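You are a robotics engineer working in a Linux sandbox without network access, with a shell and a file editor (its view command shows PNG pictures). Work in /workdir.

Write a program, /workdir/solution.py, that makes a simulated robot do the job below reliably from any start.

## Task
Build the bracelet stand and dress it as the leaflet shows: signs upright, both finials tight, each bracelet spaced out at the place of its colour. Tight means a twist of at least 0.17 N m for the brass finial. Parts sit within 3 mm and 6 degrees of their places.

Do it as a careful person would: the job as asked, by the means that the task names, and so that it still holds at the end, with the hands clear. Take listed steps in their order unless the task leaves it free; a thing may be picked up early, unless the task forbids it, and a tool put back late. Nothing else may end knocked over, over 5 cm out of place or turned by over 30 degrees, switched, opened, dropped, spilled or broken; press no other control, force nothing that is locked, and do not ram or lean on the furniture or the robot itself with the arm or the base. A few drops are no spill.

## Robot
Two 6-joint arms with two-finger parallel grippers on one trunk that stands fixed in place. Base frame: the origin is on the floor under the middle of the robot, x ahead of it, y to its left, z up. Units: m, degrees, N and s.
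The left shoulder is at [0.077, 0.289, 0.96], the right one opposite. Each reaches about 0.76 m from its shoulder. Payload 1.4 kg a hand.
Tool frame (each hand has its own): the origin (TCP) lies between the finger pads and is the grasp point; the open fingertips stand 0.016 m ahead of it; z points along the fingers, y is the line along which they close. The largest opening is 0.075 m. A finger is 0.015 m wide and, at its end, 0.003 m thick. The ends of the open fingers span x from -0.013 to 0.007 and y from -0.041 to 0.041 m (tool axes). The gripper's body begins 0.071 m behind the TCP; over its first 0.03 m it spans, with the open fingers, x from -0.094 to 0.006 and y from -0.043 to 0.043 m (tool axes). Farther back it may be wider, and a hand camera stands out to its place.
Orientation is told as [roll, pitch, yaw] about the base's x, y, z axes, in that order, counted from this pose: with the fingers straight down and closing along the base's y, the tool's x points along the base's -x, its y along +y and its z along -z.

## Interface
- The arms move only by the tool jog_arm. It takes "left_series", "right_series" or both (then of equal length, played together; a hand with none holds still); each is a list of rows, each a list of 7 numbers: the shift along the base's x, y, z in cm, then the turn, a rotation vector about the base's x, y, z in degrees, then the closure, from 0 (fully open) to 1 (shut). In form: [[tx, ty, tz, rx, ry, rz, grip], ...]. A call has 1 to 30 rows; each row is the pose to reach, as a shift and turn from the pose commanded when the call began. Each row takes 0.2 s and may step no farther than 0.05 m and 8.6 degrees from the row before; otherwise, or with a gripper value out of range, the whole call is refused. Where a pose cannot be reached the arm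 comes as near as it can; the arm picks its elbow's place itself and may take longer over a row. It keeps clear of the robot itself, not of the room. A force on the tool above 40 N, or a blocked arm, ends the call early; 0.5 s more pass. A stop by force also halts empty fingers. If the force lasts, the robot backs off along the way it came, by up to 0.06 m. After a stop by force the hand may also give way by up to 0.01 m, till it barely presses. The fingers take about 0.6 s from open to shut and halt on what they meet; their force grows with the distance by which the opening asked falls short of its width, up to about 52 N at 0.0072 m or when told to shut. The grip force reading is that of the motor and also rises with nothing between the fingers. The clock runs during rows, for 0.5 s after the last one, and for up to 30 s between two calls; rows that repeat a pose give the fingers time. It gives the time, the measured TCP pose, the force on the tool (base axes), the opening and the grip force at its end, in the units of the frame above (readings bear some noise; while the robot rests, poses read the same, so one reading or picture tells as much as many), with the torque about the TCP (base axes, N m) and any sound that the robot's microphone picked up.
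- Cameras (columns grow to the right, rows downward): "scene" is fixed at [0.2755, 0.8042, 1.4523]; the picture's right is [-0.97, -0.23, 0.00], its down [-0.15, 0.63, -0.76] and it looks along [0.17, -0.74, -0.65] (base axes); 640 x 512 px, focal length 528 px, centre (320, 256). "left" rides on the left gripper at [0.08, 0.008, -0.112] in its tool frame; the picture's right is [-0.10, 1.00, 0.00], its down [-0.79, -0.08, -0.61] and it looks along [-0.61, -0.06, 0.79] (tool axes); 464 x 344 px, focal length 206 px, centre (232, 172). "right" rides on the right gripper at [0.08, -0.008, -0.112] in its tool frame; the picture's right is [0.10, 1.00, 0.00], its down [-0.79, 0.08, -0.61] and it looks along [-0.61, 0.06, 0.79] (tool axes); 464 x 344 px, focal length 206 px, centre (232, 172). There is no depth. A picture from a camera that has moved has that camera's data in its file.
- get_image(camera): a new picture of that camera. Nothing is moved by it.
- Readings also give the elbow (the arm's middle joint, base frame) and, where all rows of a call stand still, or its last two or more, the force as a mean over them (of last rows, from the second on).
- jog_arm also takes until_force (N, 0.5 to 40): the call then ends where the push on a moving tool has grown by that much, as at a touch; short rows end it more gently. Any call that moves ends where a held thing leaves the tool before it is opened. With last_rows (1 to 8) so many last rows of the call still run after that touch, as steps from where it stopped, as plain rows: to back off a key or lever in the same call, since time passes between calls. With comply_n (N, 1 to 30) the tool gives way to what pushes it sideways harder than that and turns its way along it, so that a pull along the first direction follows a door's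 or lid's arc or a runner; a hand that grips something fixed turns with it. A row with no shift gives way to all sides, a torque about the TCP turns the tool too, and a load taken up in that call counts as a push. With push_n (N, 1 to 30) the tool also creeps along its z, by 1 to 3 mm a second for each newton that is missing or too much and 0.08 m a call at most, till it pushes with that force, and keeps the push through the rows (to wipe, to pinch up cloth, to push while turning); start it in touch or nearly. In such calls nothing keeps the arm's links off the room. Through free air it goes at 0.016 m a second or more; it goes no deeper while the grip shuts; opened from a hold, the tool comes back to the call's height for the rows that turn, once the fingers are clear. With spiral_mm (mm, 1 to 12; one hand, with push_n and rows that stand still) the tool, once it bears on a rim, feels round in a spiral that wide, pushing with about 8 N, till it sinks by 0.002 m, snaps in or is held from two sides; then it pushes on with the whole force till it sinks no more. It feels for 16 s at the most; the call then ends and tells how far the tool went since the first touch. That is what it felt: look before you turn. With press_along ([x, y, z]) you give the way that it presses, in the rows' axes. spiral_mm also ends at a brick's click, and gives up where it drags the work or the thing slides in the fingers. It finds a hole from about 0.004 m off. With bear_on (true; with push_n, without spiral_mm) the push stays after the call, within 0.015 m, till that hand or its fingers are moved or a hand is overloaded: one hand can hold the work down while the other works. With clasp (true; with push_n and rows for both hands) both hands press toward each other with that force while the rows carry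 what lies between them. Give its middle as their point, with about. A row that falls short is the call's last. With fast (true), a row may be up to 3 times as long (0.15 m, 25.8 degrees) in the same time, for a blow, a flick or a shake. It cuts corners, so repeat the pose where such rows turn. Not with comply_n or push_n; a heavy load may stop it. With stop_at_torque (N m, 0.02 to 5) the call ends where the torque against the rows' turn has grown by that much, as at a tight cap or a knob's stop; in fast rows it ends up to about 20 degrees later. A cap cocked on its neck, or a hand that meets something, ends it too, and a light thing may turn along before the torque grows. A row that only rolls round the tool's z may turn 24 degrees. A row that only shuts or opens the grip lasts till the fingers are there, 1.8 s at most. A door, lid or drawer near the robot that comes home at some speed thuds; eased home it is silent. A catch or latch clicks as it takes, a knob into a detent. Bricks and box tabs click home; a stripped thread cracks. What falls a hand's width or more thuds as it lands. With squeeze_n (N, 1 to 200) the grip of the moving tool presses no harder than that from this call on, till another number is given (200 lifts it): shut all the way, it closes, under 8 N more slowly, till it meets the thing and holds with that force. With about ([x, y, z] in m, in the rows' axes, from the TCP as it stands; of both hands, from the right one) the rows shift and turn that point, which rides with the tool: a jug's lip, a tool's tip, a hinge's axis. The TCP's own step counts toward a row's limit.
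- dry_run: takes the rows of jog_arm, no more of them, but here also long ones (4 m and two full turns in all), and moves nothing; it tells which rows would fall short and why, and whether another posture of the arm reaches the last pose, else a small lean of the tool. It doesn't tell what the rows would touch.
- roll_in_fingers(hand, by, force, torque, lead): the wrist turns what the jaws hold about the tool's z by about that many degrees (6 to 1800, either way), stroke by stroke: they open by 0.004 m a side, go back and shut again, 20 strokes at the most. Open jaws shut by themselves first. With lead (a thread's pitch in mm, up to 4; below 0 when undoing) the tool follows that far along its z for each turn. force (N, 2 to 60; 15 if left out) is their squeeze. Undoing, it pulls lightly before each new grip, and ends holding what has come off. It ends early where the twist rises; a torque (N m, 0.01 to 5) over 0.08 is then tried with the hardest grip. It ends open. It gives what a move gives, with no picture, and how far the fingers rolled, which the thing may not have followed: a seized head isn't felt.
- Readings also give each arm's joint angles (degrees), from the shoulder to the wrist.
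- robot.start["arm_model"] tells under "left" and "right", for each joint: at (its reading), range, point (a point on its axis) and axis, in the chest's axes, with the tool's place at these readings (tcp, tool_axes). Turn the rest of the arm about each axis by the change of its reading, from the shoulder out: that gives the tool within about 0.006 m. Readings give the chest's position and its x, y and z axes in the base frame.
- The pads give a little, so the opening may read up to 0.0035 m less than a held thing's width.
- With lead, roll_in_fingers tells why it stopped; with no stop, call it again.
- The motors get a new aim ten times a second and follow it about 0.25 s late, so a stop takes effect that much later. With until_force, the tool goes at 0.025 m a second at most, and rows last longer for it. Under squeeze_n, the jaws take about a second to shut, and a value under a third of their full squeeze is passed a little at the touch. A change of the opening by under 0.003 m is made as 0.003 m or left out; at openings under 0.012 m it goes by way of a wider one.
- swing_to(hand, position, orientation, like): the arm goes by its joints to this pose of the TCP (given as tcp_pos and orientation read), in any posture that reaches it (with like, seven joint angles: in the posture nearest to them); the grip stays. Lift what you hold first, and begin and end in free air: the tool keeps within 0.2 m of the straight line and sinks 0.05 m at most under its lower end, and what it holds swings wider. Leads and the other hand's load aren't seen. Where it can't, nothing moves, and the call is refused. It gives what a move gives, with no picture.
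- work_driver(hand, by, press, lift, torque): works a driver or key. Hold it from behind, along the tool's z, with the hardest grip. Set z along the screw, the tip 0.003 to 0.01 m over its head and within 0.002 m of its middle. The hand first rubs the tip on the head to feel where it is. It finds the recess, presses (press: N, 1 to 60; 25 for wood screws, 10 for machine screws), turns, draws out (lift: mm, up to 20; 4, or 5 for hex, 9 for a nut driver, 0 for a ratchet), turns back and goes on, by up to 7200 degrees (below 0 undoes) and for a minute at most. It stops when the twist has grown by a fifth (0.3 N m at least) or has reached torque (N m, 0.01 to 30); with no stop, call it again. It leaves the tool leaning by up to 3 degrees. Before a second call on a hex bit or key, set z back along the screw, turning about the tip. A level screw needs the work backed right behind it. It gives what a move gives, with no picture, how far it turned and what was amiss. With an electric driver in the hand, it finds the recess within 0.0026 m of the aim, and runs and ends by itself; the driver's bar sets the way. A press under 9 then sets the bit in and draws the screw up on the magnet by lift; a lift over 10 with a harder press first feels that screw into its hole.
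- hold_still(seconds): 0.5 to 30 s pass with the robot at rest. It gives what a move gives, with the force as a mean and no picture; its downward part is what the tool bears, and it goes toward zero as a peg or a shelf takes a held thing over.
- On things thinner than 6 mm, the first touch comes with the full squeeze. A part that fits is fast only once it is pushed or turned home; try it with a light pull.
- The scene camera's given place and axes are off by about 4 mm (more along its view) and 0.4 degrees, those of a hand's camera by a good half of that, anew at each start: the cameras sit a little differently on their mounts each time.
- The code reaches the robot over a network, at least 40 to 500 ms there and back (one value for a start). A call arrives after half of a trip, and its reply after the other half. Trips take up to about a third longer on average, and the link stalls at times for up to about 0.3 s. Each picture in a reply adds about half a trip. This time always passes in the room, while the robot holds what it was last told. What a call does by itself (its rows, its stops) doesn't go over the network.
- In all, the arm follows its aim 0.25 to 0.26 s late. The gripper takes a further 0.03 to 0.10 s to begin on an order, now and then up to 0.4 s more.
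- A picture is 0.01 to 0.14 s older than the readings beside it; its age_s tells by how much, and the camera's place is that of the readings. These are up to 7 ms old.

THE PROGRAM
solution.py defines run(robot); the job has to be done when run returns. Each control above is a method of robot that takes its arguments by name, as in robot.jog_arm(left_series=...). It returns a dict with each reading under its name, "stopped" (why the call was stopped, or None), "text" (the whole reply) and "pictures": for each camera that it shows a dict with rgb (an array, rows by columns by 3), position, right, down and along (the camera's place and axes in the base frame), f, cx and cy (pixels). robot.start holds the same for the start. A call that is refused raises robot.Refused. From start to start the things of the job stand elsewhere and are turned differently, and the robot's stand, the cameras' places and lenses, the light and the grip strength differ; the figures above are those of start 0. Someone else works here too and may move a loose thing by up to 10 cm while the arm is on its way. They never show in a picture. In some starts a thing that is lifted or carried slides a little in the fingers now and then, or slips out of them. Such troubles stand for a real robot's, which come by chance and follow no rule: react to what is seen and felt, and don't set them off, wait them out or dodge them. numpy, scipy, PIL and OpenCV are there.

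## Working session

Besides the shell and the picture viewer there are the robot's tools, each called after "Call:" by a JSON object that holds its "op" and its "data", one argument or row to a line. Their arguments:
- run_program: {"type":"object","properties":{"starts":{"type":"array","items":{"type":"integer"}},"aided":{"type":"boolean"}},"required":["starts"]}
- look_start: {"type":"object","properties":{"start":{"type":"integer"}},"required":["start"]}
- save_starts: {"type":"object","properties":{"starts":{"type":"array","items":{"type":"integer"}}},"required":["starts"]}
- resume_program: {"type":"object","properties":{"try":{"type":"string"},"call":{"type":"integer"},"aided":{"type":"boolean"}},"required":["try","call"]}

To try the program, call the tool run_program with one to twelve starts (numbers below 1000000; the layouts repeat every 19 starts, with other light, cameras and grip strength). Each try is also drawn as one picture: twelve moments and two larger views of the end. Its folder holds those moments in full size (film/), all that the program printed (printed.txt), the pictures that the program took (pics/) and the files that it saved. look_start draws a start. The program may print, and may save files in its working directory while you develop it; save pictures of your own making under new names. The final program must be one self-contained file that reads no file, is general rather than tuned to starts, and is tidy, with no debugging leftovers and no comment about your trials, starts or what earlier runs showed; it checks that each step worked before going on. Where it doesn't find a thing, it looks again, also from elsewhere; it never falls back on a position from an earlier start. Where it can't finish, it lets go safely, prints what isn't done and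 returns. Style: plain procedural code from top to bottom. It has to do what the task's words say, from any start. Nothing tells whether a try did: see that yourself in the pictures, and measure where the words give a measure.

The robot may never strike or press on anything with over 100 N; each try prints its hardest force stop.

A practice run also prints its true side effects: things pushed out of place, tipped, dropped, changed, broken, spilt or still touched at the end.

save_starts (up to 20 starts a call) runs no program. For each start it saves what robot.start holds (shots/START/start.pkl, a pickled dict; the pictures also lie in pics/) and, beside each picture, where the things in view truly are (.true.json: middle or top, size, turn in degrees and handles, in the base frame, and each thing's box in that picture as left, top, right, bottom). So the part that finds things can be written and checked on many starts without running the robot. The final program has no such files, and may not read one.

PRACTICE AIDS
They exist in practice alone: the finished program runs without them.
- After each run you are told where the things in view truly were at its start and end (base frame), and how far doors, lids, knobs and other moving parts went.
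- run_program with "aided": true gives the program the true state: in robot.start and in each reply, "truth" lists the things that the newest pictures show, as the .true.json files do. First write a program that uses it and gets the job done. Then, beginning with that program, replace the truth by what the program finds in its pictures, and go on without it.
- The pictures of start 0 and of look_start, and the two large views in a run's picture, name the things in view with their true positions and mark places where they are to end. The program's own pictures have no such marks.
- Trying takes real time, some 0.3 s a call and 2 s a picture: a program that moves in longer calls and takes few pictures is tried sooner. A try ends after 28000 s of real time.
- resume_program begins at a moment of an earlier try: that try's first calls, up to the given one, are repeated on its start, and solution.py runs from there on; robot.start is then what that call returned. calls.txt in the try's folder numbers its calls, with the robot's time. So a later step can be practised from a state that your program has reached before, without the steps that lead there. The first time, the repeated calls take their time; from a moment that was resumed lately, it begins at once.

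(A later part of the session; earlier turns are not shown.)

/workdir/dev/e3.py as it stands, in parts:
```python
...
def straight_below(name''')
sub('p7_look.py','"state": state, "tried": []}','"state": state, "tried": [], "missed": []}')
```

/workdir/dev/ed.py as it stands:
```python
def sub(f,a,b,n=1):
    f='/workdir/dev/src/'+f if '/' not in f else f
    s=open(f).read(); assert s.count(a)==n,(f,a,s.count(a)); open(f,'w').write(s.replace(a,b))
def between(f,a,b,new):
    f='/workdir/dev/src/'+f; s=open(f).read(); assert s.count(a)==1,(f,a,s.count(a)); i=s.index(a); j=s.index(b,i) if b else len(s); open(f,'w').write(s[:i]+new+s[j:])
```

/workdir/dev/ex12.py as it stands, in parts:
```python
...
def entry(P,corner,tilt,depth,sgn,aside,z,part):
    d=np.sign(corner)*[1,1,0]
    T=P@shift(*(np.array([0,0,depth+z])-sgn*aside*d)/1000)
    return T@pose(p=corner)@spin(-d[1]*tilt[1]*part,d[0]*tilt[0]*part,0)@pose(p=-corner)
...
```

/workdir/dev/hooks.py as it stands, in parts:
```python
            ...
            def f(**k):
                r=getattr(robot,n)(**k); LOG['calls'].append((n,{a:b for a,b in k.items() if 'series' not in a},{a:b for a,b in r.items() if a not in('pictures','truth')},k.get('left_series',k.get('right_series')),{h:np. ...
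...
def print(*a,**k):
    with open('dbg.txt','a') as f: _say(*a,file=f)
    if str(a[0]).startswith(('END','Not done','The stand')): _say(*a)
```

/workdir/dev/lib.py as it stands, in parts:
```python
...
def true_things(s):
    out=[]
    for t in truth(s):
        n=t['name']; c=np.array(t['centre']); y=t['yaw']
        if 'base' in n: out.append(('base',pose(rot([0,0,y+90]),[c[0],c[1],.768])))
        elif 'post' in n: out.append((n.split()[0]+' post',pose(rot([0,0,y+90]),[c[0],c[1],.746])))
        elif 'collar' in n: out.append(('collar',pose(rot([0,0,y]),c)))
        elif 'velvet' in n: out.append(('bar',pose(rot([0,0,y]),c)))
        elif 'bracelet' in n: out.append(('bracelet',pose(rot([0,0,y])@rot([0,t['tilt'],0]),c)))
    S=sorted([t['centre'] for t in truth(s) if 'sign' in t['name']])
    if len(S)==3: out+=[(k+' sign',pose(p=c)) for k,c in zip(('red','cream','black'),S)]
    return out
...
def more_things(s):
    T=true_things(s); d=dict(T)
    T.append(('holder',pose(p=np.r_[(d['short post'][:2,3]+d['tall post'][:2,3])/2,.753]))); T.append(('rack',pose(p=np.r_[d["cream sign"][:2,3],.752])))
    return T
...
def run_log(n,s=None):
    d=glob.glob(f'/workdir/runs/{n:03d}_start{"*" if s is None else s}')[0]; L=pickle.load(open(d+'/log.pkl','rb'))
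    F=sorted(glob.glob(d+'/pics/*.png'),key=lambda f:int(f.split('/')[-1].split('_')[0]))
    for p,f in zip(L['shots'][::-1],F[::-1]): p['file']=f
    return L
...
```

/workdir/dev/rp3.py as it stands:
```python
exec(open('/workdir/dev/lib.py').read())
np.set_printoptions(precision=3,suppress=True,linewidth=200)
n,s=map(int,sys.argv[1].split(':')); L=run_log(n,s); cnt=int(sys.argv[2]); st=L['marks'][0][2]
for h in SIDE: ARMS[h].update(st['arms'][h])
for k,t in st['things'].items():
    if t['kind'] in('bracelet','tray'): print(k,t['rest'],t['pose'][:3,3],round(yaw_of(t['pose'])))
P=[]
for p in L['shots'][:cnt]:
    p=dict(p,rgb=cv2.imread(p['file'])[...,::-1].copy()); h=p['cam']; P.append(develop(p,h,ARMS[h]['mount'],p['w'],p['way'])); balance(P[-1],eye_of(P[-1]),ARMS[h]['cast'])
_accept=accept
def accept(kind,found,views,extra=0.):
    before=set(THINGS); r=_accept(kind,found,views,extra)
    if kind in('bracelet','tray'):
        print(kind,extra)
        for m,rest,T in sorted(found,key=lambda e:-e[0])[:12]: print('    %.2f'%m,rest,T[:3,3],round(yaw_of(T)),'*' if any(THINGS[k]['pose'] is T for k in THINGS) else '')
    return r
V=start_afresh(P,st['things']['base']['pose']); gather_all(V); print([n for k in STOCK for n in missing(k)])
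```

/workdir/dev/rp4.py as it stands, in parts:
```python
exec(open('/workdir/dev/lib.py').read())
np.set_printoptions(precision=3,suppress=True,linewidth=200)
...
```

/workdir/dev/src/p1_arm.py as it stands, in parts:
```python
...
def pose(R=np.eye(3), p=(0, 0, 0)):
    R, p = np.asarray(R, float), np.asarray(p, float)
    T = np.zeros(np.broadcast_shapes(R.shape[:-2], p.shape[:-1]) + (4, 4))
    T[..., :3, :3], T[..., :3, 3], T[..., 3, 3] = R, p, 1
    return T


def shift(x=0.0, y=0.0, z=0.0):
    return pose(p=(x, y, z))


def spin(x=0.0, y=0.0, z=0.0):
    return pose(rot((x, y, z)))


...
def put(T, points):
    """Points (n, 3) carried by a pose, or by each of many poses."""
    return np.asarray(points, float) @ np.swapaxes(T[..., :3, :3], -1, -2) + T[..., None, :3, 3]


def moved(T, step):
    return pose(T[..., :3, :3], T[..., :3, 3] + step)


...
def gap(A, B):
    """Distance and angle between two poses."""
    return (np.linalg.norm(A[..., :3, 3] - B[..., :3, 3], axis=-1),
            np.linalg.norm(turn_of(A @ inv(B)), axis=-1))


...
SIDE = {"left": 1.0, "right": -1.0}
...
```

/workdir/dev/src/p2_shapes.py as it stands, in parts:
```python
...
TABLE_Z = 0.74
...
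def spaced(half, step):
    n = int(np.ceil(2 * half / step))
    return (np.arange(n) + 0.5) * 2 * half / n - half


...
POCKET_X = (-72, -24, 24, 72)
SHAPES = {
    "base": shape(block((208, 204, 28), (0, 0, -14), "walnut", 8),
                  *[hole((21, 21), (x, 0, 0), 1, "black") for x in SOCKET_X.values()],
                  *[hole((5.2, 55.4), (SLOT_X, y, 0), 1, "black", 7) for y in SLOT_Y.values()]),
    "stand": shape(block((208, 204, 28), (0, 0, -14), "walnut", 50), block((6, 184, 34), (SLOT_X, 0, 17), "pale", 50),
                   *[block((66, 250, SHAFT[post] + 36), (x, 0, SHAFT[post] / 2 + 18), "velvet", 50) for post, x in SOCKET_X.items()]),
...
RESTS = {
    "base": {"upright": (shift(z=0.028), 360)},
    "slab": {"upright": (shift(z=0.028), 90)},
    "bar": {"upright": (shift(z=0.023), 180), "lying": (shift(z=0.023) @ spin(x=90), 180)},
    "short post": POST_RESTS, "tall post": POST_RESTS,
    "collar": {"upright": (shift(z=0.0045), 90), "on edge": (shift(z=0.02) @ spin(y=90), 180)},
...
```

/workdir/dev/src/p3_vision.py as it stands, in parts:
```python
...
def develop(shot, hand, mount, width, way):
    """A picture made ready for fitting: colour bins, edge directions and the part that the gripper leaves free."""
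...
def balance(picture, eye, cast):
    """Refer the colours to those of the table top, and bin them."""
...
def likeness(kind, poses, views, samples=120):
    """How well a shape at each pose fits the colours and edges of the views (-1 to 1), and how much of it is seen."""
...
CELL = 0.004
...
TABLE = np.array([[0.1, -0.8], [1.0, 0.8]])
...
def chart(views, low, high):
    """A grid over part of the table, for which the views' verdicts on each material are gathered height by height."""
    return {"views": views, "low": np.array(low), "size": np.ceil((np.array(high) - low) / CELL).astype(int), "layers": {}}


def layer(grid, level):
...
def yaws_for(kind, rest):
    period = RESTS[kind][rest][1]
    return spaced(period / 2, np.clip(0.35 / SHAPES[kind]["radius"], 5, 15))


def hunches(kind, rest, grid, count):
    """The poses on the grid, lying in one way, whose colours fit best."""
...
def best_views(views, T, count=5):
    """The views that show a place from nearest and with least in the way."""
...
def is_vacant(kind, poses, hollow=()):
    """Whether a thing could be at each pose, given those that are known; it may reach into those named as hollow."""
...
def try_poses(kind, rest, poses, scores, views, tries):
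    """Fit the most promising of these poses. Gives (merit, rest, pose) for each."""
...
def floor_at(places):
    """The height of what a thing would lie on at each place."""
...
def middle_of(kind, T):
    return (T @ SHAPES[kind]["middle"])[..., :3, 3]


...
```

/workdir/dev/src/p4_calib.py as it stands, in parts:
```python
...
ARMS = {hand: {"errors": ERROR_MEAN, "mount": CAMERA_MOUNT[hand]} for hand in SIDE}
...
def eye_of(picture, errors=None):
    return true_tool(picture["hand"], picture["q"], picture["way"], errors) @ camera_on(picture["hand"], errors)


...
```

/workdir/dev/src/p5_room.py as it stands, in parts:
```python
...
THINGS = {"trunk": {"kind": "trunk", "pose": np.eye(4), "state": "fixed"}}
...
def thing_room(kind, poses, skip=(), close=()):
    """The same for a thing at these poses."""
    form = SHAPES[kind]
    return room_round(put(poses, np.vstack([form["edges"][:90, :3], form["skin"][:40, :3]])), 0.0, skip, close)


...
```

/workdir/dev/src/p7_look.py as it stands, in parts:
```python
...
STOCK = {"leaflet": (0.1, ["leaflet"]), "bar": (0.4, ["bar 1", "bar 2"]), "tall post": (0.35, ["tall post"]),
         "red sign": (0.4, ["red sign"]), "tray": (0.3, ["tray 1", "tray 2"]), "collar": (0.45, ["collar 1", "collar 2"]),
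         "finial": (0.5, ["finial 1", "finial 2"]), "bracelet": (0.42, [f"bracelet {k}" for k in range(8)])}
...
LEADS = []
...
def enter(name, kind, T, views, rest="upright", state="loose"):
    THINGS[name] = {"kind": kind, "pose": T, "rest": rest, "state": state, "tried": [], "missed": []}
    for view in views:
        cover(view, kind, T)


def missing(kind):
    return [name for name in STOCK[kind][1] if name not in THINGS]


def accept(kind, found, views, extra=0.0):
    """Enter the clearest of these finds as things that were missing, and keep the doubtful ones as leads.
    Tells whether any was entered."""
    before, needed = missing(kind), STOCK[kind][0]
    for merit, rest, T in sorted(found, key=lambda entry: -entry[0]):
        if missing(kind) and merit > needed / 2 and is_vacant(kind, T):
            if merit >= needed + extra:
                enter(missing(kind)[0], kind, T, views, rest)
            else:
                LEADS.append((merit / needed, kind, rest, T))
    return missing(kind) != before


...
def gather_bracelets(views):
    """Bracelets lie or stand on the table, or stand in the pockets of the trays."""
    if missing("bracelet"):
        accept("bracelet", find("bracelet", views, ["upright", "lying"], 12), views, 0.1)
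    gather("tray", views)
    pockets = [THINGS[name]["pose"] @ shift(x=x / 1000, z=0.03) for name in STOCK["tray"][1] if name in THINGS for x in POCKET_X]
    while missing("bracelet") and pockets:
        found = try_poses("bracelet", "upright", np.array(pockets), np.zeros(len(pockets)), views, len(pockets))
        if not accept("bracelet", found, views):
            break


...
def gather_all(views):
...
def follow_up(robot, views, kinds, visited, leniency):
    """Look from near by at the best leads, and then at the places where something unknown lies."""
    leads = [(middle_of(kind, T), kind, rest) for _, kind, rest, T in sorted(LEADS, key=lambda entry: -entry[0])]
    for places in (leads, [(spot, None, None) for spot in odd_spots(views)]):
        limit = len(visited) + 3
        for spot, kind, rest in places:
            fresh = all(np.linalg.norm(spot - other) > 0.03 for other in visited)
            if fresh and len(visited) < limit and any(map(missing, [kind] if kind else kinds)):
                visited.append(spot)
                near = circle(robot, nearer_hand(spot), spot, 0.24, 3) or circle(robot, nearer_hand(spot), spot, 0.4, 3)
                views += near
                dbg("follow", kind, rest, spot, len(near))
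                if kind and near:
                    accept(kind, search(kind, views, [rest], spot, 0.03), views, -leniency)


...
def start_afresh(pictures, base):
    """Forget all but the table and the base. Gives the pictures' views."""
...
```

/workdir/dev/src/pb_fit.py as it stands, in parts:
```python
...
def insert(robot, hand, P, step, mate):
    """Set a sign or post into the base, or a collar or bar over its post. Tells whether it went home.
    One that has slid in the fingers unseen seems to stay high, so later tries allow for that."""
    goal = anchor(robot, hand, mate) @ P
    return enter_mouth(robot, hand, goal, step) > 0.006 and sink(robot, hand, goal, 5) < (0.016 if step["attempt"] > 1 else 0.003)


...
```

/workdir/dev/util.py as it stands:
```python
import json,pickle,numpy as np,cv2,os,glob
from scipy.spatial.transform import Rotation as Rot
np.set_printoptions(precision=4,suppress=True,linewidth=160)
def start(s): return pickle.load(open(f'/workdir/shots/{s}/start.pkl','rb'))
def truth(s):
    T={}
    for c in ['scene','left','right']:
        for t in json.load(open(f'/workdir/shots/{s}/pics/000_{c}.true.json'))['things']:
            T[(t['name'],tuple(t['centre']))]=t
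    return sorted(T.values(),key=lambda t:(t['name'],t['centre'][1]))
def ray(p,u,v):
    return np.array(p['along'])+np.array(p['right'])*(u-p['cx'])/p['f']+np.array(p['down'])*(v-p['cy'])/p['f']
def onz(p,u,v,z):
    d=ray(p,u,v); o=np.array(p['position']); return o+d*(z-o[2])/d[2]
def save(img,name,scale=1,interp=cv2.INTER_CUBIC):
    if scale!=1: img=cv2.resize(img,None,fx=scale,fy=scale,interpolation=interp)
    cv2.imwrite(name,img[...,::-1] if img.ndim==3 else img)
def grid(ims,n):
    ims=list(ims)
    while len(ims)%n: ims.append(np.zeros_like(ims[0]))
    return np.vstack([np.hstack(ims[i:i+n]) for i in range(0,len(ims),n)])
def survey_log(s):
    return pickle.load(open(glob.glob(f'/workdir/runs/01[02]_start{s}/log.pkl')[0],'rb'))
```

View /tmp/o.png

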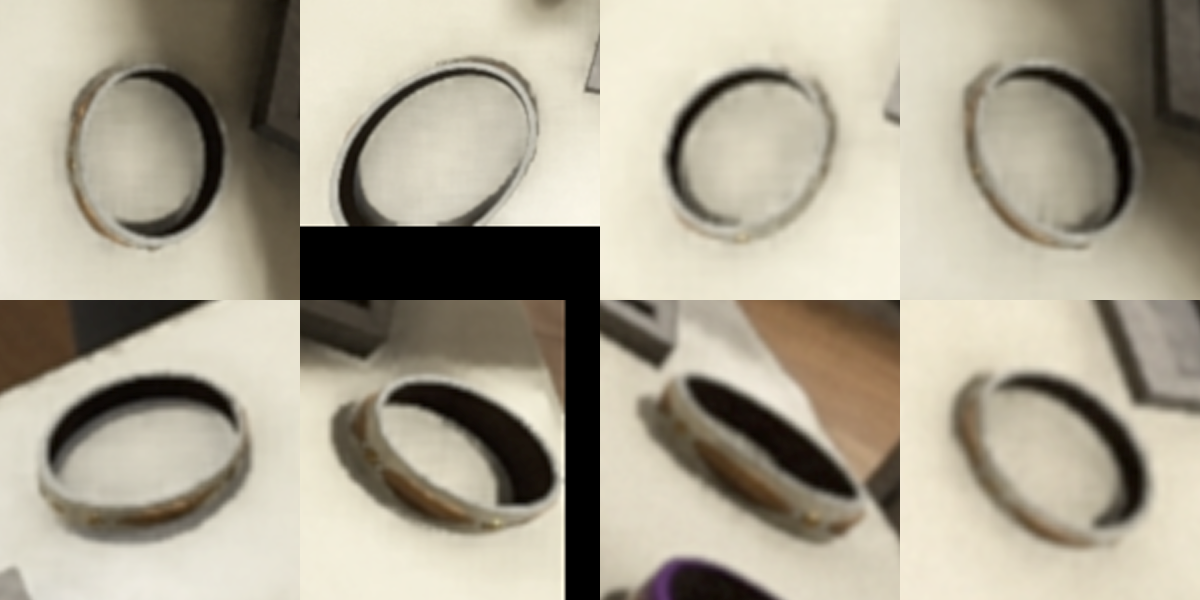

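```bash
cd /workdir/dev; export OMP_NUM_THREADS=1 OPENBLAS_NUM_THREADS=1; cat > rp5.py <<'EOF'
exec(open('/workdir/dev/lib.py').read())
np.set_printoptions(precision=2,suppress=True,linewidth=200)
def scores(kind,rest,grid):
    resting, skin = RESTS[kind][rest][0], SHAPES[kind]["skin"]
    best=np.full(grid["size"], -1.0)
    for yaw in yaws_for(kind, rest):
        T = spin(z=yaw) @ resting
        shown = skin[skin[:, 3:6] @ T[:3, :3].T @ [-0.5, 0, 0.85] > 0.2][:48]
        score = np.zeros(grid["size"], np.float32)
        for (x, y, z), material in zip(put(T, shown[:, :3]) / CELL, shown[:, 6].astype(int)):
            score += np.roll(layer(grid, round(z / 2))[material], (-round(x), -round(y)), (0, 1)) / len(shown)
        best=np.maximum(best,score)
    return best
for a in sys.argv[1:]:
    n,s=map(int,a.split(':')); L=run_log(n,s); cnt=62; st=L['marks'][0][2]
    for h in SIDE: ARMS[h].update(st['arms'][h])
    P=[]
    for p in L['shots'][:cnt]:
        p=dict(p,rgb=cv2.imread(p['file'])[...,::-1].copy()); h=p['cam']; P.append(develop(p,h,ARMS[h]['mount'],p['w'],p['way'])); balance(P[-1],eye_of(P[-1]),ARMS[h]['cast'])
    V=start_afresh(P,st['things']['base']['pose'])
    for k,t in st['things'].items():
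        if t['kind'] in('leaflet','bar','tall post','short post','holder','rack') or 'sign' in k: enter(k,t['kind'],t['pose'],V)
    grid=chart(V,TABLE[0]-.05,TABLE[1]); B={r:scores('bracelet',r,grid) for r in('lying','upright')}; o=[]
    for k,t in st['things'].items():
        if t['kind']=='bracelet':
            i,j=np.round((t['pose'][:2,3]-grid['low'])/CELL).astype(int); b=B[t['rest']]; v=b[i-1:i+2,j-1:j+2].max()
            pk=(b>=cv2.dilate(b,np.ones((3,3))))
            o.append('%s %s %.2f(%d)'%(k[:3],t['rest'][0],v,(b[pk]>v).sum()))
            if k[:3]=='whi' and len(sys.argv)==2: print(b[i-4:i+5,j-4:j+5])
    print(a,' '.join(o),flush=True)
EOF
python rp5.py 65:115; python rp5.py 65:114 65:116 65:117 65:118 65:119 65:120 & python rp5.py 64:107 64:108 64:109 64:110 64:111 64:112 64:113; wait
```

```text
[[-0.42 -0.44 -0.42 -0.4  -0.43 -0.44 -0.44 -0.44 -0.45]
 [-0.35 -0.38 -0.42 -0.41 -0.41 -0.42 -0.45 -0.45 -0.46]
 [-0.36 -0.39 -0.4  -0.41 -0.4  -0.38 -0.43 -0.45 -0.48]
 [-0.4  -0.36 -0.36 -0.38 -0.29 -0.26 -0.29 -0.41 -0.45]
 [-0.38 -0.38 -0.34 -0.33 -0.33 -0.36 -0.35 -0.42 -0.48]
 [-0.4  -0.4  -0.42 -0.44 -0.47 -0.48 -0.48 -0.43 -0.42]
 [-0.37 -0.41 -0.47 -0.5  -0.53 -0.53 -0.52 -0.48 -0.45]
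 [-0.43 -0.47 -0.5  -0.53 -0.53 -0.53 -0.53 -0.52 -0.52]
 [-0.47 -0.52 -0.52 -0.54 -0.55 -0.54 -0.55 -0.55 -0.54]]
65:115 pur l 0.27(56) red l 0.40(26) tea l 0.29(48) blu u 0.40(85) ora u 0.51(22) yel u 0.62(7) gre u 0.62(6) whi l -0.26(3818)
64:107 red l 0.44(0) pur l 0.38(1) tea u 0.55(2) blu l 0.10(121) yel u 0.64(0) ora u 0.52(4) gre u 0.55(1) whi u 0.19(103)
65:114 pur l 0.41(0) red l 0.39(1) tea l 0.31(10) blu l 0.33(5) whi l 0.23(47) ora u 0.52(2) yel u 0.61(0) gre u 0.54(1)
65:116 pur l 0.41(49) red l 0.34(91) tea l 0.38(75) gre l 0.33(97) ora u 0.56(28) yel u 0.49(39) blu u 0.51(34) whi u 0.14(276)
64:108 red l 0.40(3) yel l 0.39(4) pur l 0.42(1) gre l 0.41(2) tea l 0.31(22) blu l 0.04(247) ora u 0.43(34) whi u 0.19(146)
64:109 pur l 0.20(58) gre l 0.36(7) tea l 0.20(58) yel u 0.58(0) red u 0.52(2) blu u 0.42(31) ora u 0.44(22) whi l -0.12(3719)
65:117 red l 0.47(0) pur l 0.42(1) yel u 0.48(14) gre u 0.56(1) tea u 0.62(0) ora u 0.43(23) blu u 0.40(33) whi u 0.20(71)
64:110 red l 0.60(6) pur l 0.38(18) yel u 0.56(2) ora u 0.45(14) blu u 0.36(38) gre u 0.50(4) whi u 0.14(148) tea l 0.47(17)
65:118 pur l 0.08(244) tea l 0.15(168) ora l 0.27(62) blu l 0.15(166) yel u 0.56(31) gre u 0.50(38) red u 0.58(27) whi l -0.11(2664)
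64:111 red l 0.36(1) pur l 0.28(25) yel l 0.37(0) ora l 0.13(83) tea u 0.45(26) gre u 0.54(1) blu u 0.40(46) whi u 0.18(190)
65:119 red l 0.45(8) blu l 0.13(189) pur u 0.55(9) ora u 0.45(42) gre u 0.54(11) yel u 0.50(24) tea u 0.59(4) whi u 0.27(153)
64:112 blu l 0.36(5) red l 0.45(0) pur u 0.57(0) tea u 0.48(5) ora u 0.44(10) gre u 0.52(3) yel u 0.51(4) whi u 0.09(199)
65:120 red l 0.47(0) pur l 0.27(16) blu l 0.09(101) tea u 0.46(8) yel u 0.51(0) ora u 0.42(16) gre u 0.49(6) whi u 0.23(71)
64:113 red l 0.44(0) pur l 0.43(1) gre u 0.51(0) tea u 0.50(1) blu u 0.39(26) ora u 0.41(19) yel u 0.46(12) whi u 0.07(213)
```

```bash
cd /workdir/dev; export OMP_NUM_THREADS=1 OPENBLAS_NUM_THREADS=1; cp -r src /tmp/src_bak16; cat > /tmp/e.py <<'EOF'
import sys; sys.path.insert(0,'/workdir/dev')
from ed import *
between('p3_vision.py','def find(kind, views','def floor_at(','')
between('p3_vision.py','def search(kind, views','def middle_of(','''def scan(kind, rest, views, centre, reach):
    """Every pose near one place in which a thing lies in one way, also on top of other things, and how well each fits."""
    steps, resting = spaced(reach, max(0.005, 0.06 * SHAPES[kind]["radius"])), RESTS[kind][rest][0]
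    places = np.array([[centre[0] + x, centre[1] + y, TABLE_Z] for x in steps for y in steps if np.hypot(x, y) <= reach])
    places = np.unique(np.vstack([places, np.c_[places[:, :2], floor_at(places)]]), axis=0)
    resting = moved(resting, middle_of(kind, resting) * [-1, -1, 0])
    poses = np.vstack([moved(spin(z=yaw) @ resting, places) for yaw in yaws_for(kind, rest)])
    return poses, sum(likeness(kind, poses, best_views(views, pose(p=centre), 4), 30))


def search(kind, views, rests, centre, reach):
    """Likely poses of a kind of thing near one place."""
    return [entry for rest in rests for entry in try_poses(kind, rest, *scan(kind, rest, views, centre, reach), views, 3)]


def find(kind, views, rests, tries=6):
    """The same anywhere on the table. A lying bracelet shows little colour from above, so every place is tried for it."""
    grid, found = chart(views, TABLE[0] - 0.05, TABLE[1]), []
    for rest in rests:
        poses = hunches(kind, rest, grid, 300)
        if (kind, rest) == ("bracelet", "lying"):
            x, y = [np.arange(low + 0.05, high, 0.1) for low, high in TABLE.T]
            tiles = [scan(kind, rest, views, (u, v, TABLE_Z), 0.07) for u in x for v in y]
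            poses = np.vstack([poses] + [near[np.argsort(-scores)[:4]] for near, scores in tiles])
        found += try_poses(kind, rest, poses, sum(likeness(kind, poses, views, 60)), views, tries)
    return found


''')
EOF
python /tmp/e.py; time python rp3.py 65:115 62 | tail -32
```

```text
tray 1 upright [ 0.286 -0.342  0.747] 77
tray 2 upright [0.306 0.31  0.748] -87
purple bracelet lying [ 0.292 -0.053  0.75 ] 87
red bracelet lying [0.275 0.473 0.75 ] -64
teal bracelet lying [0.257 0.142 0.75 ] -23
blue bracelet upright [ 0.269 -0.412  0.778] 77
orange bracelet upright [ 0.281 -0.365  0.778] 77
yellow bracelet upright [0.304 0.337 0.778] -86
green bracelet upright [0.308 0.285 0.778] -84
white bracelet lying [ 0.256 -0.185  0.75 ] 49
bracelet 0.1
    0.80 lying [ 0.292 -0.053  0.75 ] 47 *
    0.72 lying [0.275 0.473 0.75 ] -78 *
    0.71 lying [0.257 0.142 0.75 ] -25 *
    0.66 upright [ 0.269 -0.412  0.776] 77 *
    0.66 lying [ 0.256 -0.185  0.75 ] 144 *
    0.64 upright [ 0.281 -0.365  0.777] 77 *
    0.54 upright [0.304 0.337 0.775] -86 *
    0.53 upright [0.308 0.285 0.776] -84 *
    0.29 upright [0.209 0.145 0.774] -11 
    0.27 upright [0.428 0.652 0.776] -96 
    0.27 upright [0.526 0.656 0.776] -95 
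    0.27 upright [0.22  0.178 0.776] -2 
tray 0.0
    0.70 upright [ 0.286 -0.342  0.747] 77 *
    0.68 upright [ 0.286 -0.342  0.747] 77 
    0.68 upright [ 0.286 -0.342  0.747] 77 
    0.61 upright [0.306 0.31  0.748] -87 *
    0.60 upright [0.306 0.31  0.747] -87 
[]
real	0m37.072s
user	0m36.873s
sys	0m0.145s
```

```bash
cd /workdir/dev; export OMP_NUM_THREADS=1 OPENBLAS_NUM_THREADS=1; cat > rp6.py <<'EOF'
exec(open('/workdir/dev/lib.py').read())
_accept=accept
def accept(kind,found,views,extra=0.):
    before=set(THINGS); r=_accept(kind,found,views,extra)
    ms=[[m for m,_,T in found if T is THINGS[n]['pose']][0] for n in sorted(set(THINGS)-before)]
    rest=[m for m,_,T in found if is_vacant(kind,T)]
    if ms: O.append('%s %.2f/%.2f'%(kind[:4],min(ms),max(rest,default=0)))
    return r
for a in sys.argv[1:]:
    n,s=map(int,a.split(':')); L=run_log(n,s); cnt=62; st=L['marks'][0][2]
    for h in SIDE: ARMS[h].update(st['arms'][h])
    P=[]
    for p in L['shots'][:cnt]:
        p=dict(p,rgb=cv2.imread(p['file'])[...,::-1].copy()); h=p['cam']; P.append(develop(p,h,ARMS[h]['mount'],p['w'],p['way'])); balance(P[-1],eye_of(P[-1]),ARMS[h]['cast'])
    O=[]; t0=time.process_time(); V=start_afresh(P,st['things']['base']['pose']); gather_all(V); o=[]
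    for n,t in THINGS.items():
        if n in('trunk','base','unknown'): continue
        e=min(np.linalg.norm((t['pose']-w['pose'])[:2,3])*1000 for w in st['things'].values() if w['kind']==t['kind'])
        if e>(25 if n=='leaflet' else 3): o.append('%s %.0fmm'%(n,e))
    print(a,'%.0fs'%(time.process_time()-t0),' '.join(O),'|',o,[n for k in STOCK for n in missing(k)],flush=True)
EOF
(python rp6.py 63:100 63:101 63:102 63:103 63:104 63:105 63:106 64:107 64:108 64:109 > /tmp/a.txt 2>&1 &  python rp6.py 64:110 64:111 64:112 64:113 65:114 65:116 65:117 65:118 65:119 65:120 > /tmp/b.txt 2>&1; wait); cat /tmp/a.txt /tmp/b.txt
```

```text
63:100 36s leaf 0.62/0.00 tall 0.54/0.00 bar 0.63/0.00 red  0.59/0.00 brac 0.55/0.43 tray 0.73/0.14 coll 0.56/0.00 fini 0.70/0.00 | [] []
63:101 36s leaf 0.53/0.00 tall 0.51/0.00 bar 0.66/0.00 red  0.53/0.00 brac 0.58/0.39 tray 0.51/0.00 brac 0.49/0.06 coll 0.58/0.00 fini 0.69/0.00 | [] []
63:102 35s leaf 0.56/0.00 tall 0.57/0.00 bar 0.64/0.00 red  0.60/0.00 brac 0.53/0.48 tray 0.56/0.00 brac 0.64/0.06 coll 0.65/0.00 fini 0.67/0.00 | [] []
63:103 35s leaf 0.58/0.00 tall 0.51/0.21 bar 0.67/0.00 red  0.61/0.00 brac 0.62/0.50 tray 0.48/0.00 brac 0.53/0.08 coll 0.61/0.00 fini 0.68/0.00 | [] []
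63:104 53s leaf 0.57/0.00 tall 0.53/0.00 bar 0.56/0.00 red  0.45/0.00 brac 0.58/0.52 tray 0.47/0.00 brac 0.51/0.11 coll 0.64/0.00 fini 0.66/0.00 | [] ['bracelet 7']
63:105 36s leaf 0.44/0.00 tall 0.59/0.00 bar 0.67/0.00 red  0.59/0.00 brac 0.66/0.50 tray 0.58/0.00 brac 0.60/0.12 coll 0.66/0.00 fini 0.69/0.00 | [] []
63:106 32s leaf 0.53/0.00 tall 0.52/0.00 bar 0.64/0.00 red  0.60/0.00 brac 0.60/0.21 tray 0.64/0.00 coll 0.56/0.00 fini 0.66/0.00 | [] []
64:107 35s leaf 0.59/0.00 tall 0.47/0.00 bar 0.67/0.00 red  0.58/0.00 brac 0.55/0.44 tray 0.67/0.00 coll 0.63/0.00 fini 0.68/0.00 | [] []
64:108 34s leaf 0.44/0.00 tall 0.48/0.00 bar 0.54/0.00 red  0.54/0.00 brac 0.54/0.24 tray 0.59/0.00 coll 0.57/0.00 fini 0.57/0.03 | [] []
64:109 33s leaf 0.60/0.00 tall 0.52/0.00 bar 0.68/0.00 red  0.58/0.00 brac 0.57/0.47 tray 0.62/0.00 brac 0.61/0.16 coll 0.59/0.00 fini 0.66/0.00 | [] []
64:110 56s leaf 0.55/0.00 tall 0.53/0.20 bar 0.66/0.00 red  0.62/0.00 brac 0.54/0.44 tray 0.64/0.00 coll 0.62/0.00 fini 0.68/0.00 | [] ['bracelet 7']
64:111 55s leaf 0.61/0.00 tall 0.57/0.00 bar 0.66/0.00 red  0.58/0.00 brac 0.59/0.44 tray 0.65/0.00 coll 0.61/0.00 fini 0.67/0.09 | [] ['bracelet 7']
64:112 36s leaf 0.62/0.00 tall 0.56/0.20 bar 0.66/0.00 red  0.50/0.00 brac 0.59/0.46 tray 0.62/0.00 brac 0.54/0.07 coll 0.65/0.27 fini 0.71/0.00 | [] []
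64:113 37s leaf 0.58/0.00 tall 0.57/0.00 bar 0.72/0.00 red  0.61/0.00 brac 0.60/0.47 tray 0.59/0.00 brac 0.49/0.07 coll 0.60/0.00 fini 0.70/0.00 | [] []
65:114 37s leaf 0.59/0.00 tall 0.53/0.00 bar 0.68/0.00 red  0.57/0.00 brac 0.58/0.25 tray 0.65/0.00 coll 0.59/0.00 fini 0.64/0.00 | [] []
65:116 33s leaf 0.63/0.00 tall 0.46/0.00 bar 0.68/0.00 red  0.58/0.00 brac 0.53/0.29 tray 0.68/0.00 coll 0.65/0.00 fini 0.71/0.00 | [] []
65:117 34s leaf 0.61/0.00 tall 0.52/0.00 bar 0.68/0.00 red  0.51/0.00 brac 0.57/0.30 tray 0.63/0.00 coll 0.61/0.00 fini 0.69/0.00 | [] []
65:118 37s leaf 0.63/0.00 tall 0.41/0.13 bar 0.65/0.00 red  0.51/0.00 brac 0.54/0.29 tray 0.55/0.00 coll 0.54/0.00 fini 0.68/0.00 | [] []
65:119 35s leaf 0.59/0.00 tall 0.59/0.18 bar 0.65/0.00 red  0.63/0.00 brac 0.59/0.51 tray 0.60/0.00 brac 0.53/0.19 coll 0.57/0.00 fini 0.69/0.00 | [] []
65:120 54s leaf 0.62/0.00 tall 0.54/0.00 bar 0.69/0.00 red  0.53/0.00 brac 0.61/0.41 tray 0.60/0.00 coll 0.62/0.00 fini 0.71/0.00 | [] ['bracelet 7']
```

```bash
cd /workdir/dev; export OMP_NUM_THREADS=1 OPENBLAS_NUM_THREADS=1; grep -c follow ../runs/06[345]_start*/dbg.txt | grep -v ':0'; (python rp3.py 65:120 62 > /tmp/a.txt & python rp3.py 64:110 62 > /tmp/b.txt; wait); head -48 /tmp/a.txt; head -48 /tmp/b.txt
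```

```text
../runs/063_start104/dbg.txt:6
../runs/065_start115/dbg.txt:18
tray 1 upright [0.354 0.268 0.748] 88
tray 2 upright [ 0.37  -0.18   0.748] -85
red bracelet lying [0.369 0.467 0.75 ] -155
purple bracelet lying [0.342 0.043 0.75 ] 84
blue bracelet lying [ 0.275 -0.268  0.75 ] 72
teal bracelet upright [0.352 0.196 0.778] 88
yellow bracelet upright [0.355 0.291 0.778] -93
orange bracelet upright [ 0.373 -0.204  0.778] -84
green bracelet upright [0.353 0.243 0.778] 90
white bracelet upright [ 0.368 -0.155  0.778] -89
bracelet 0.1
    0.85 lying [0.369 0.467 0.75 ] -155 *
    0.81 lying [0.342 0.043 0.75 ] 80 *
    0.68 upright [0.352 0.196 0.778] 88 *
    0.64 lying [ 0.276 -0.27   0.75 ] 60 *
    0.63 upright [0.355 0.291 0.778] -93 *
    0.61 upright [ 0.373 -0.204  0.777] -84 *
    0.61 upright [0.353 0.243 0.778] 90 *
    0.41 upright [ 0.37  -0.155  0.773] 86 
    0.29 upright [0.856 0.35  0.775] 77 
    0.29 lying [0.356 0.336 0.75 ] -141 
    0.24 lying [0.364 0.283 0.75 ] -156 
    0.19 lying [0.394 0.78  0.75 ] -57 
tray 0.0
    0.72 upright [0.354 0.268 0.748] -92 *
    0.71 upright [0.354 0.268 0.748] 88 
    0.71 upright [0.354 0.267 0.748] 88 
    0.60 upright [ 0.37  -0.18   0.747] -85 *
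    0.59 upright [ 0.37  -0.18   0.748] -85 
bracelet 0.0
    0.39 upright [ 0.37  -0.154  0.774] -93 
    0.11 upright [0.354 0.342 0.778] -87 
    0.08 upright [ 0.372 -0.244  0.774] -86 
    0.03 upright [ 0.365 -0.105  0.776] -90 
bracelet 0.05
    0.74 lying [0.37  0.466 0.75 ] 175 
    0.72 lying [0.343 0.045 0.75 ] -127 
    0.71 lying [0.346 0.043 0.75 ] 99 
    0.70 lying [0.346 0.043 0.75 ] 107 
    0.69 lying [ 0.276 -0.268  0.75 ] 89 
    0.68 lying [ 0.275 -0.268  0.75 ] 39 
    0.59 lying [ 0.279 -0.27   0.75 ] -22 
    0.58 lying [ 0.279 -0.27   0.75 ] -35 
    0.47 lying [0.365 0.459 0.75 ] -4 
    0.45 lying [0.347 0.049 0.75 ] -116 
    0.42 lying [0.359 0.463 0.75 ] -16 
    0.36 lying [0.343 0.034 0.75 ] 100 
bracelet 0.05
tray 1 upright [0.288 0.35  0.748] 90
tray 2 upright [ 0.282 -0.268  0.747] -76
red bracelet lying [0.29  0.512 0.75 ] 62
purple bracelet lying [ 0.325 -0.119  0.75 ] 69
yellow bracelet upright [0.289 0.373 0.778] -90
orange bracelet upright [ 0.287 -0.292  0.778] -75
blue bracelet upright [ 0.3   -0.339  0.778] -76
green bracelet upright [0.289 0.324 0.778] -90
white bracelet upright [ 0.275 -0.244  0.778] -72
teal bracelet lying [0.211 0.175 0.75 ] -44
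bracelet 0.1
    0.84 lying [0.29  0.512 0.75 ] 58 *
    0.78 lying [0.211 0.175 0.75 ] -18 *
    0.76 lying [ 0.325 -0.119  0.75 ] 69 *
    0.73 lying [0.287 0.514 0.75 ] -16 
    0.64 lying [0.209 0.179 0.75 ] -82 
    0.63 upright [0.289 0.373 0.777] -90 *
    0.61 upright [ 0.287 -0.292  0.777] -75 *
    0.61 upright [ 0.3   -0.339  0.776] -76 *
    0.54 upright [0.289 0.324 0.776] -90 *
    0.44 upright [ 0.276 -0.243  0.774] -76 
    0.30 upright [0.287 0.494 0.774] -92 
    0.29 upright [0.765 0.385 0.773] 87 
tray 0.0
    0.77 upright [0.289 0.349 0.747] 90 *
    0.77 upright [0.289 0.35  0.747] 90 
    0.76 upright [0.288 0.35  0.748] -90 
    0.64 upright [ 0.282 -0.268  0.747] -76 *
    0.63 upright [ 0.282 -0.268  0.747] -76 
bracelet 0.0
    0.39 upright [ 0.275 -0.243  0.777] -71 
    0.11 upright [0.287 0.277 0.778] 79 
    0.08 upright [0.289 0.421 0.778] 78 
    0.05 upright [ 0.262 -0.198  0.77 ] -84 
bracelet 0.05
    0.85 lying [0.29  0.512 0.75 ] 73 
    0.75 lying [0.289 0.514 0.75 ] -49 
    0.63 lying [ 0.324 -0.115  0.75 ] -105 
    0.61 lying [0.29  0.505 0.75 ] 51 
    0.54 lying [0.282 0.515 0.75 ] 90 
    0.54 lying [0.281 0.51  0.75 ] 128 
    0.51 lying [0.281 0.515 0.75 ] 148 
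    0.50 lying [0.283 0.505 0.75 ] 125 
    0.50 lying [0.28  0.509 0.75 ] 5 
    0.49 lying [0.282 0.505 0.75 ] 18 
    0.48 lying [0.28  0.515 0.75 ] -48 
    0.46 lying [0.203 0.177 0.75 ] -96 
bracelet 0.05
```

```bash
cd /workdir/dev; export OMP_NUM_THREADS=1 OPENBLAS_NUM_THREADS=1; python - <<'EOF'
from ed import *
sub('p7_look.py','        if not accept("bracelet", found, views):','        if not accept("bracelet", found, views, -0.1):')
EOF
ls -d ../runs/0[56]*_start* | while read d; do [ -f $d/log.pkl ] && echo -n "$(basename $d):$(ls $d/pics | wc -l) "; done; echo
(python rp6.py 63:104 65:120 63:101 64:113 > /tmp/a.txt 2>&1 &  python rp6.py 64:110 64:111 65:115 65:119 > /tmp/b.txt 2>&1; wait); cat /tmp/a.txt /tmp/b.txt; grep follow ../runs/063_start104/dbg.txt
```

```text
050_start1:12 051_start1:500 052_start1:4 053_start1:42 054_start12:210 054_start14:140 054_start17:208 054_start3:156 054_start5:378 054_start6:164 054_start9:258 055_start1:326 055_start12:396 055_start13:146 055_start14:292 055_start17:396 055_start2:462 055_start3:366 055_start5:422 055_start8:418 055_start9:414 056_start12:22 057_start0:432 057_start10:368 057_start11:342 057_start15:316 057_start16:342 057_start18:80 057_start4:484 057_start6:374 057_start7:358 057_start8:440 058_start21:190 058_start22:134 058_start23:460 058_start24:494 058_start32:594 058_start33:514 058_start37:432 059_start21:136 059_start22:130 059_start32:128 059_start40:130 059_start41:130 059_start44:130 059_start47:130 060_start45:142 060_start46:130 060_start48:130 060_start49:130 060_start50:130 060_start53:130 060_start54:130 061_start59:422 061_start60:510 061_start63:530 061_start64:478 061_start66:536 061_start67:504 061_start69:654 062_start57:558 062_start58:570 062_start65:574 062_start68:498 062_start72:488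 062_start73:592 062_start74:540 063_start100:538 063_start101:486 063_start102:432 063_start103:484 063_start104:570 063_start105:504 063_start106:508 064_start107:554 064_start108:542 064_start109:490 064_start110:480 064_start111:470 064_start112:452 064_start113:520 065_start114:666 065_start115:612 065_start116:458 065_start117:512 065_start118:494 065_start119:568 065_start120:608 
63:104 52s leaf 0.57/0.00 tall 0.53/0.00 bar 0.56/0.00 red  0.45/0.00 brac 0.58/0.52 tray 0.47/0.00 brac 0.51/0.11 coll 0.64/0.00 fini 0.66/0.00 | [] ['bracelet 7']
65:120 33s leaf 0.62/0.00 tall 0.54/0.00 bar 0.69/0.00 red  0.53/0.00 brac 0.61/0.41 tray 0.60/0.00 brac 0.39/0.11 coll 0.62/0.00 fini 0.71/0.00 | [] []
63:101 29s leaf 0.53/0.00 tall 0.51/0.00 bar 0.66/0.00 red  0.53/0.00 brac 0.58/0.39 tray 0.51/0.00 brac 0.49/0.06 coll 0.58/0.00 fini 0.69/0.00 | [] []
64:113 32s leaf 0.58/0.00 tall 0.57/0.00 bar 0.72/0.00 red  0.61/0.00 brac 0.60/0.47 tray 0.59/0.00 brac 0.49/0.07 coll 0.60/0.00 fini 0.70/0.00 | [] []
64:110 35s leaf 0.55/0.00 tall 0.53/0.20 bar 0.66/0.00 red  0.62/0.00 brac 0.54/0.44 tray 0.64/0.00 brac 0.39/0.11 coll 0.62/0.00 fini 0.68/0.00 | [] []
64:111 34s leaf 0.61/0.00 tall 0.57/0.00 bar 0.66/0.00 red  0.58/0.00 brac 0.59/0.44 tray 0.65/0.00 brac 0.38/0.12 coll 0.61/0.00 fini 0.67/0.09 | [] []
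65:115 31s leaf 0.62/0.00 tall 0.55/0.23 bar 0.62/0.00 red  0.52/0.00 brac 0.53/0.29 tray 0.61/0.00 coll 0.59/0.00 fini 0.67/0.00 | [] []
65:119 32s leaf 0.59/0.00 tall 0.59/0.18 bar 0.65/0.00 red  0.63/0.00 brac 0.59/0.51 tray 0.60/0.00 brac 0.53/0.19 coll 0.57/0.00 fini 0.69/0.00 | [] []
  follow bracelet upright [0.201 0.229 0.773] 3
  follow bracelet upright [0.210 0.203 0.787] 3
  follow bracelet lying [0.218 0.263 0.750] 3
  follow None None [0.164 0.136 0.760] 3
  follow None None [0.164 0.084 0.760] 3
  follow None None [0.240 0.160 0.760] 3
```

```bash
cd /workdir/dev; export OMP_NUM_THREADS=1 OPENBLAS_NUM_THREADS=1; python rp3.py 63:104 62 | head -44
```

```text
tray 1 upright [ 0.297 -0.251  0.748] -89
tray 2 upright [0.207 0.294 0.748] 87
red bracelet lying [0.231 0.477 0.75 ] 42
orange bracelet upright [ 0.297 -0.276  0.778] -89
yellow bracelet upright [0.209 0.318 0.778] 86
teal bracelet upright [0.202 0.222 0.778] 87
green bracelet upright [0.206 0.27  0.778] 86
white bracelet upright [ 0.296 -0.227  0.778] -88
blue bracelet lying [ 0.217 -0.432  0.75 ] -156
purple bracelet upright [ 0.206 -0.28   0.772] -19
bracelet 0.1
    0.79 lying [0.232 0.477 0.75 ] 26 *
    0.75 lying [ 0.217 -0.432  0.75 ] -123 *
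    0.58 upright [ 0.297 -0.276  0.777] -89 *
    0.52 upright [ 0.296 -0.227  0.778] -88 
    0.49 upright [0.201 0.229 0.773] 74 
    0.37 upright [0.204 0.191 0.775] -84 
    0.36 lying [0.198 0.173 0.75 ] -96 
    0.33 upright [ 0.198 -0.286  0.773] -38 
    0.33 lying [0.209 0.185 0.75 ] -53 
    0.32 lying [0.183 0.174 0.75 ] -69 
    0.29 lying [0.19 0.2  0.75] -84 
    0.27 upright [ 0.198 -0.306  0.774] -21 
tray 0.0
    0.63 upright [ 0.297 -0.251  0.748] -89 *
    0.63 upright [ 0.297 -0.251  0.748] -88 
    0.62 upright [ 0.297 -0.251  0.748] -88 
    0.47 upright [0.207 0.294 0.748] 87 *
    0.22 upright [0.176 0.291 0.748] -74 
bracelet -0.1
    0.62 upright [0.202 0.222 0.777] 87 *
    0.62 upright [0.209 0.318 0.779] 86 *
    0.60 upright [0.206 0.27  0.779] 86 *
    0.51 upright [ 0.296 -0.227  0.777] -88 *
    0.11 upright [ 0.295 -0.324  0.773] -96 
    0.09 upright [0.212 0.365 0.775] 101 
    0.00 upright [ 0.281 -0.187  0.777] -99 
bracelet -0.1
    0.11 upright [ 0.295 -0.324  0.773] -96 
    0.09 upright [0.213 0.366 0.776] 79 
    0.01 upright [ 0.281 -0.187  0.777] -99 
bracelet 0.05
    0.77 lying [0.231 0.479 0.75 ] -151 
    0.75 lying [0.233 0.477 0.75 ] -156 
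```

```bash
cd /workdir/dev; export OMP_NUM_THREADS=1 OPENBLAS_NUM_THREADS=1; python - <<'EOF'
from ed import *
sub('p7_look.py','''in sorted(LEADS, key=lambda entry: -entry[0])]''','''in sorted(LEADS, key=lambda entry: -entry[0]) if is_vacant(kind, T)]''')
EOF
cat >> rp3.py <<'EOF'
print([(round(m,2),kind,rest,T[:2,3]) for m,kind,rest,T in sorted(LEADS,key=lambda e:-e[0]) if is_vacant(kind,T)][:8])
EOF
python rp3.py 63:104 62 | tail -16; sed -n '/^def follow_up/,/^def take_stock/p' src/p7_look.py
```

```text
    0.34 lying [0.212 0.197 0.75 ] 108 
bracelet 0.05
    0.56 upright [0.205 0.215 0.79 ] -91 
    0.54 upright [0.205 0.214 0.789] 88 
    0.45 upright [0.204 0.2   0.781] 85 
    0.45 upright [0.21  0.203 0.787] -79 
    0.42 upright [0.212 0.206 0.793] 87 
    0.39 upright [0.203 0.192 0.779] 93 
    0.30 upright [0.106 0.43  0.773] -17 
    0.26 upright [0.232 0.208 0.775] 9 
    0.25 upright [0.189 0.031 0.775] -67 
    0.23 upright [0.135 0.13  0.779] -1 
    0.22 upright [0.13  0.462 0.774] 30 
    0.22 upright [0.18  0.012 0.771] -78 
['bracelet 7']
[(1.08, 'bracelet', 'upright', array([0.204, 0.2  ])), (1.07, 'bracelet', 'upright', array([0.21 , 0.203])), (0.99, 'bracelet', 'upright', array([0.212, 0.206])), (0.97, 'bracelet', 'lying', array([0.218, 0.262])), (0.92, 'bracelet', 'upright', array([0.203, 0.192])), (0.9, 'bracelet', 'lying', array([0.209, 0.253])), (0.87, 'bracelet', 'upright', array([0.204, 0.191])), (0.86, 'bracelet', 'lying', array([0.198, 0.173]))]
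def follow_up(robot, views, kinds, visited, leniency):
    """Look from near by at the best leads, and then at the places where something unknown lies."""
    leads = [(middle_of(kind, T), kind, rest) for _, kind, rest, T in sorted(LEADS, key=lambda entry: -entry[0]) if is_vacant(kind, T)]
    for places in (leads, [(spot, None, None) for spot in odd_spots(views)]):
        limit = len(visited) + 3
        for spot, kind, rest in places:
            fresh = all(np.linalg.norm(spot - other) > 0.03 for other in visited)
            if fresh and len(visited) < limit and any(map(missing, [kind] if kind else kinds)):
                visited.append(spot)
                near = circle(robot, nearer_hand(spot), spot, 0.24, 3) or circle(robot, nearer_hand(spot), spot, 0.4, 3)
                views += near
                dbg("follow", kind, rest, spot, len(near))
                if kind and near:
                    accept(kind, search(kind, views, [rest], spot, 0.03), views, -leniency)


def take_stock(robot, views, gatherer, kinds):
```

```bash
cd /workdir/dev; export OMP_NUM_THREADS=1 OPENBLAS_NUM_THREADS=1; python - <<'EOF'
from ed import *
sub('p7_look.py','''def accept(kind, found, views, extra=0.0):''','''def pockets():
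    """The poses in which bracelets stand in the trays."""
    return [THINGS[name]["pose"] @ shift(x=x / 1000, z=0.03) for name in STOCK["tray"][1] if name in THINGS for x in POCKET_X]


def could_be_new(kind, T):
    """Whether a missing thing could be at a pose. Bracelets are laid out apart, and touch a tray only in its pockets."""
    if kind == "bracelet":
        crowded = any(gap(T, thing["pose"])[0] < 0.04 for thing in THINGS.values() if thing["kind"] == kind)
        in_tray = thing_room(kind, T, ["table", *set(THINGS) - set(STOCK["tray"][1])]) < -0.005
        if crowded or in_tray and all(gap(T, P)[0] > 0.012 for P in pockets()):
            return False
    return is_vacant(kind, T)


def accept(kind, found, views, extra=0.0):''')
sub('p7_look.py','merit > needed / 2 and is_vacant(kind, T):','merit > needed / 2 and could_be_new(kind, T):')
sub('p7_look.py','''    leads = [(middle_of(kind, T), kind, rest) for _, kind, rest, T in sorted(LEADS, key=lambda entry: -entry[0]) if is_vacant(kind, T)]
''','''    leads = [(middle_of(kind, T), kind, rest) for _, kind, rest, T in sorted(LEADS, key=lambda entry: -entry[0]) if could_be_new(kind, T)]
''')
sub('p7_look.py','''    pockets = [THINGS[name]["pose"] @ shift(x=x / 1000, z=0.03) for name in STOCK["tray"][1] if name in THINGS for x in POCKET_X]
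    while missing("bracelet") and pockets:
        found = try_poses("bracelet", "upright", np.array(pockets), np.zeros(len(pockets)), views, len(pockets))
''','''    while missing("bracelet") and (poses := pockets()):
        found = try_poses("bracelet", "upright", np.array(poses), np.zeros(len(poses)), views, len(poses))
''')
EOF
sed -i 's/if is_vacant(kind,T)\]\[:8\]/if could_be_new(kind,T)][:8]/' rp3.py; sed -i 's/if is_vacant(kind,T)\]/if could_be_new(kind,T)]/' rp6.py
python rp3.py 63:104 62 | tail -2 & 
python rp6.py 62:57 62:58 62:65 62:68 62:72 62:73 62:74 > /tmp/b.txt 2>&1 & wait -n; python rp6.py 61:59 61:60 61:63 61:64 61:66 61:67 61:69 > /tmp/a.txt 2>&1; wait; cat /tmp/a.txt /tmp/b.txt
```

```text
['bracelet 7']
[(0.81, 'bracelet', 'lying', array([0.207, 0.16 ])), (0.81, 'bracelet', 'lying', array([0.205, 0.16 ])), (0.8, 'bracelet', 'lying', array([0.2  , 0.161])), (0.79, 'bracelet', 'upright', array([ 0.198, -0.286])), (0.77, 'bracelet', 'lying', array([0.205, 0.16 ])), (0.72, 'bracelet', 'upright', array([0.106, 0.43 ])), (0.7, 'bracelet', 'lying', array([0.181, 0.161])), (0.69, 'bracelet', 'lying', array([0.168, 0.021]))]
61:59 34s leaf 0.64/0.00 tall 0.51/0.22 bar 0.63/0.00 red  0.52/0.00 brac 0.55/0.31 tray 0.73/0.00 coll 0.61/0.00 fini 0.69/0.00 | [] []
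61:60 35s leaf 0.61/0.00 tall 0.51/0.00 bar 0.67/0.00 red  0.56/0.00 brac 0.56/0.52 tray 0.57/0.00 brac 0.53/0.14 coll 0.60/0.00 fini 0.66/0.00 | [] []
61:63 35s leaf 0.60/0.00 tall 0.48/0.00 bar 0.65/0.00 red  0.56/0.00 brac 0.54/0.51 tray 0.60/0.00 brac 0.46/0.13 coll 0.60/0.00 fini 0.71/0.00 | [] []
61:64 32s leaf 0.58/0.00 tall 0.56/0.00 bar 0.60/0.00 red  0.58/0.00 brac 0.52/0.47 tray 0.55/0.00 brac 0.49/0.09 coll 0.59/0.00 fini 0.71/0.00 | [] []
61:66 31s leaf 0.46/0.00 tall 0.59/0.18 bar 0.62/0.00 red  0.52/0.00 brac 0.56/0.50 tray 0.65/0.00 brac 0.47/0.19 coll 0.64/0.00 fini 0.70/0.00 | [] []
61:67 33s leaf 0.45/0.00 tall 0.58/0.00 bar 0.68/0.00 red  0.63/0.00 brac 0.59/0.25 tray 0.65/0.00 coll 0.62/0.00 fini 0.72/0.00 | [] []
61:69 32s leaf 0.59/0.00 tall 0.56/0.00 bar 0.62/0.00 red  0.57/0.00 brac 0.58/0.50 tray 0.69/0.00 coll 0.55/0.06 fini 0.70/0.00 | [] []
62:57 33s leaf 0.61/0.00 tall 0.61/0.00 bar 0.71/0.00 red  0.64/0.00 brac 0.56/0.51 tray 0.68/0.00 coll 0.63/0.00 fini 0.69/0.00 | [] []
62:58 34s leaf 0.64/0.00 tall 0.61/0.11 bar 0.62/0.00 red  0.54/0.00 brac 0.55/0.32 tray 0.62/0.00 coll 0.59/0.00 fini 0.70/0.00 | [] []
62:65 34s leaf 0.51/0.00 tall 0.52/0.00 bar 0.64/0.00 red  0.56/0.00 brac 0.56/0.25 tray 0.57/0.00 coll 0.56/0.00 fini 0.65/0.00 | [] []
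62:68 34s leaf 0.56/0.00 tall 0.55/0.00 bar 0.62/0.00 red  0.62/0.00 brac 0.57/0.12 tray 0.65/0.00 coll 0.61/0.00 fini 0.66/0.00 | [] []
62:72 32s leaf 0.54/0.00 tall 0.53/0.20 bar 0.68/0.00 red  0.61/0.00 brac 0.53/0.35 tray 0.67/0.00 coll 0.63/0.00 fini 0.69/0.00 | [] []
62:73 29s leaf 0.56/0.00 tall 0.50/0.00 bar 0.68/0.00 red  0.51/0.00 brac 0.59/0.52 tray 0.59/0.00 brac 0.50/0.14 coll 0.59/0.00 fini 0.70/0.08 | [] []
62:74 34s leaf 0.64/0.00 tall 0.53/0.15 bar 0.68/0.00 red  0.45/0.00 brac 0.58/0.46 tray 0.61/0.00 brac 0.37/0.01 coll 0.63/0.00 fini 0.65/0.00 | [] []
```

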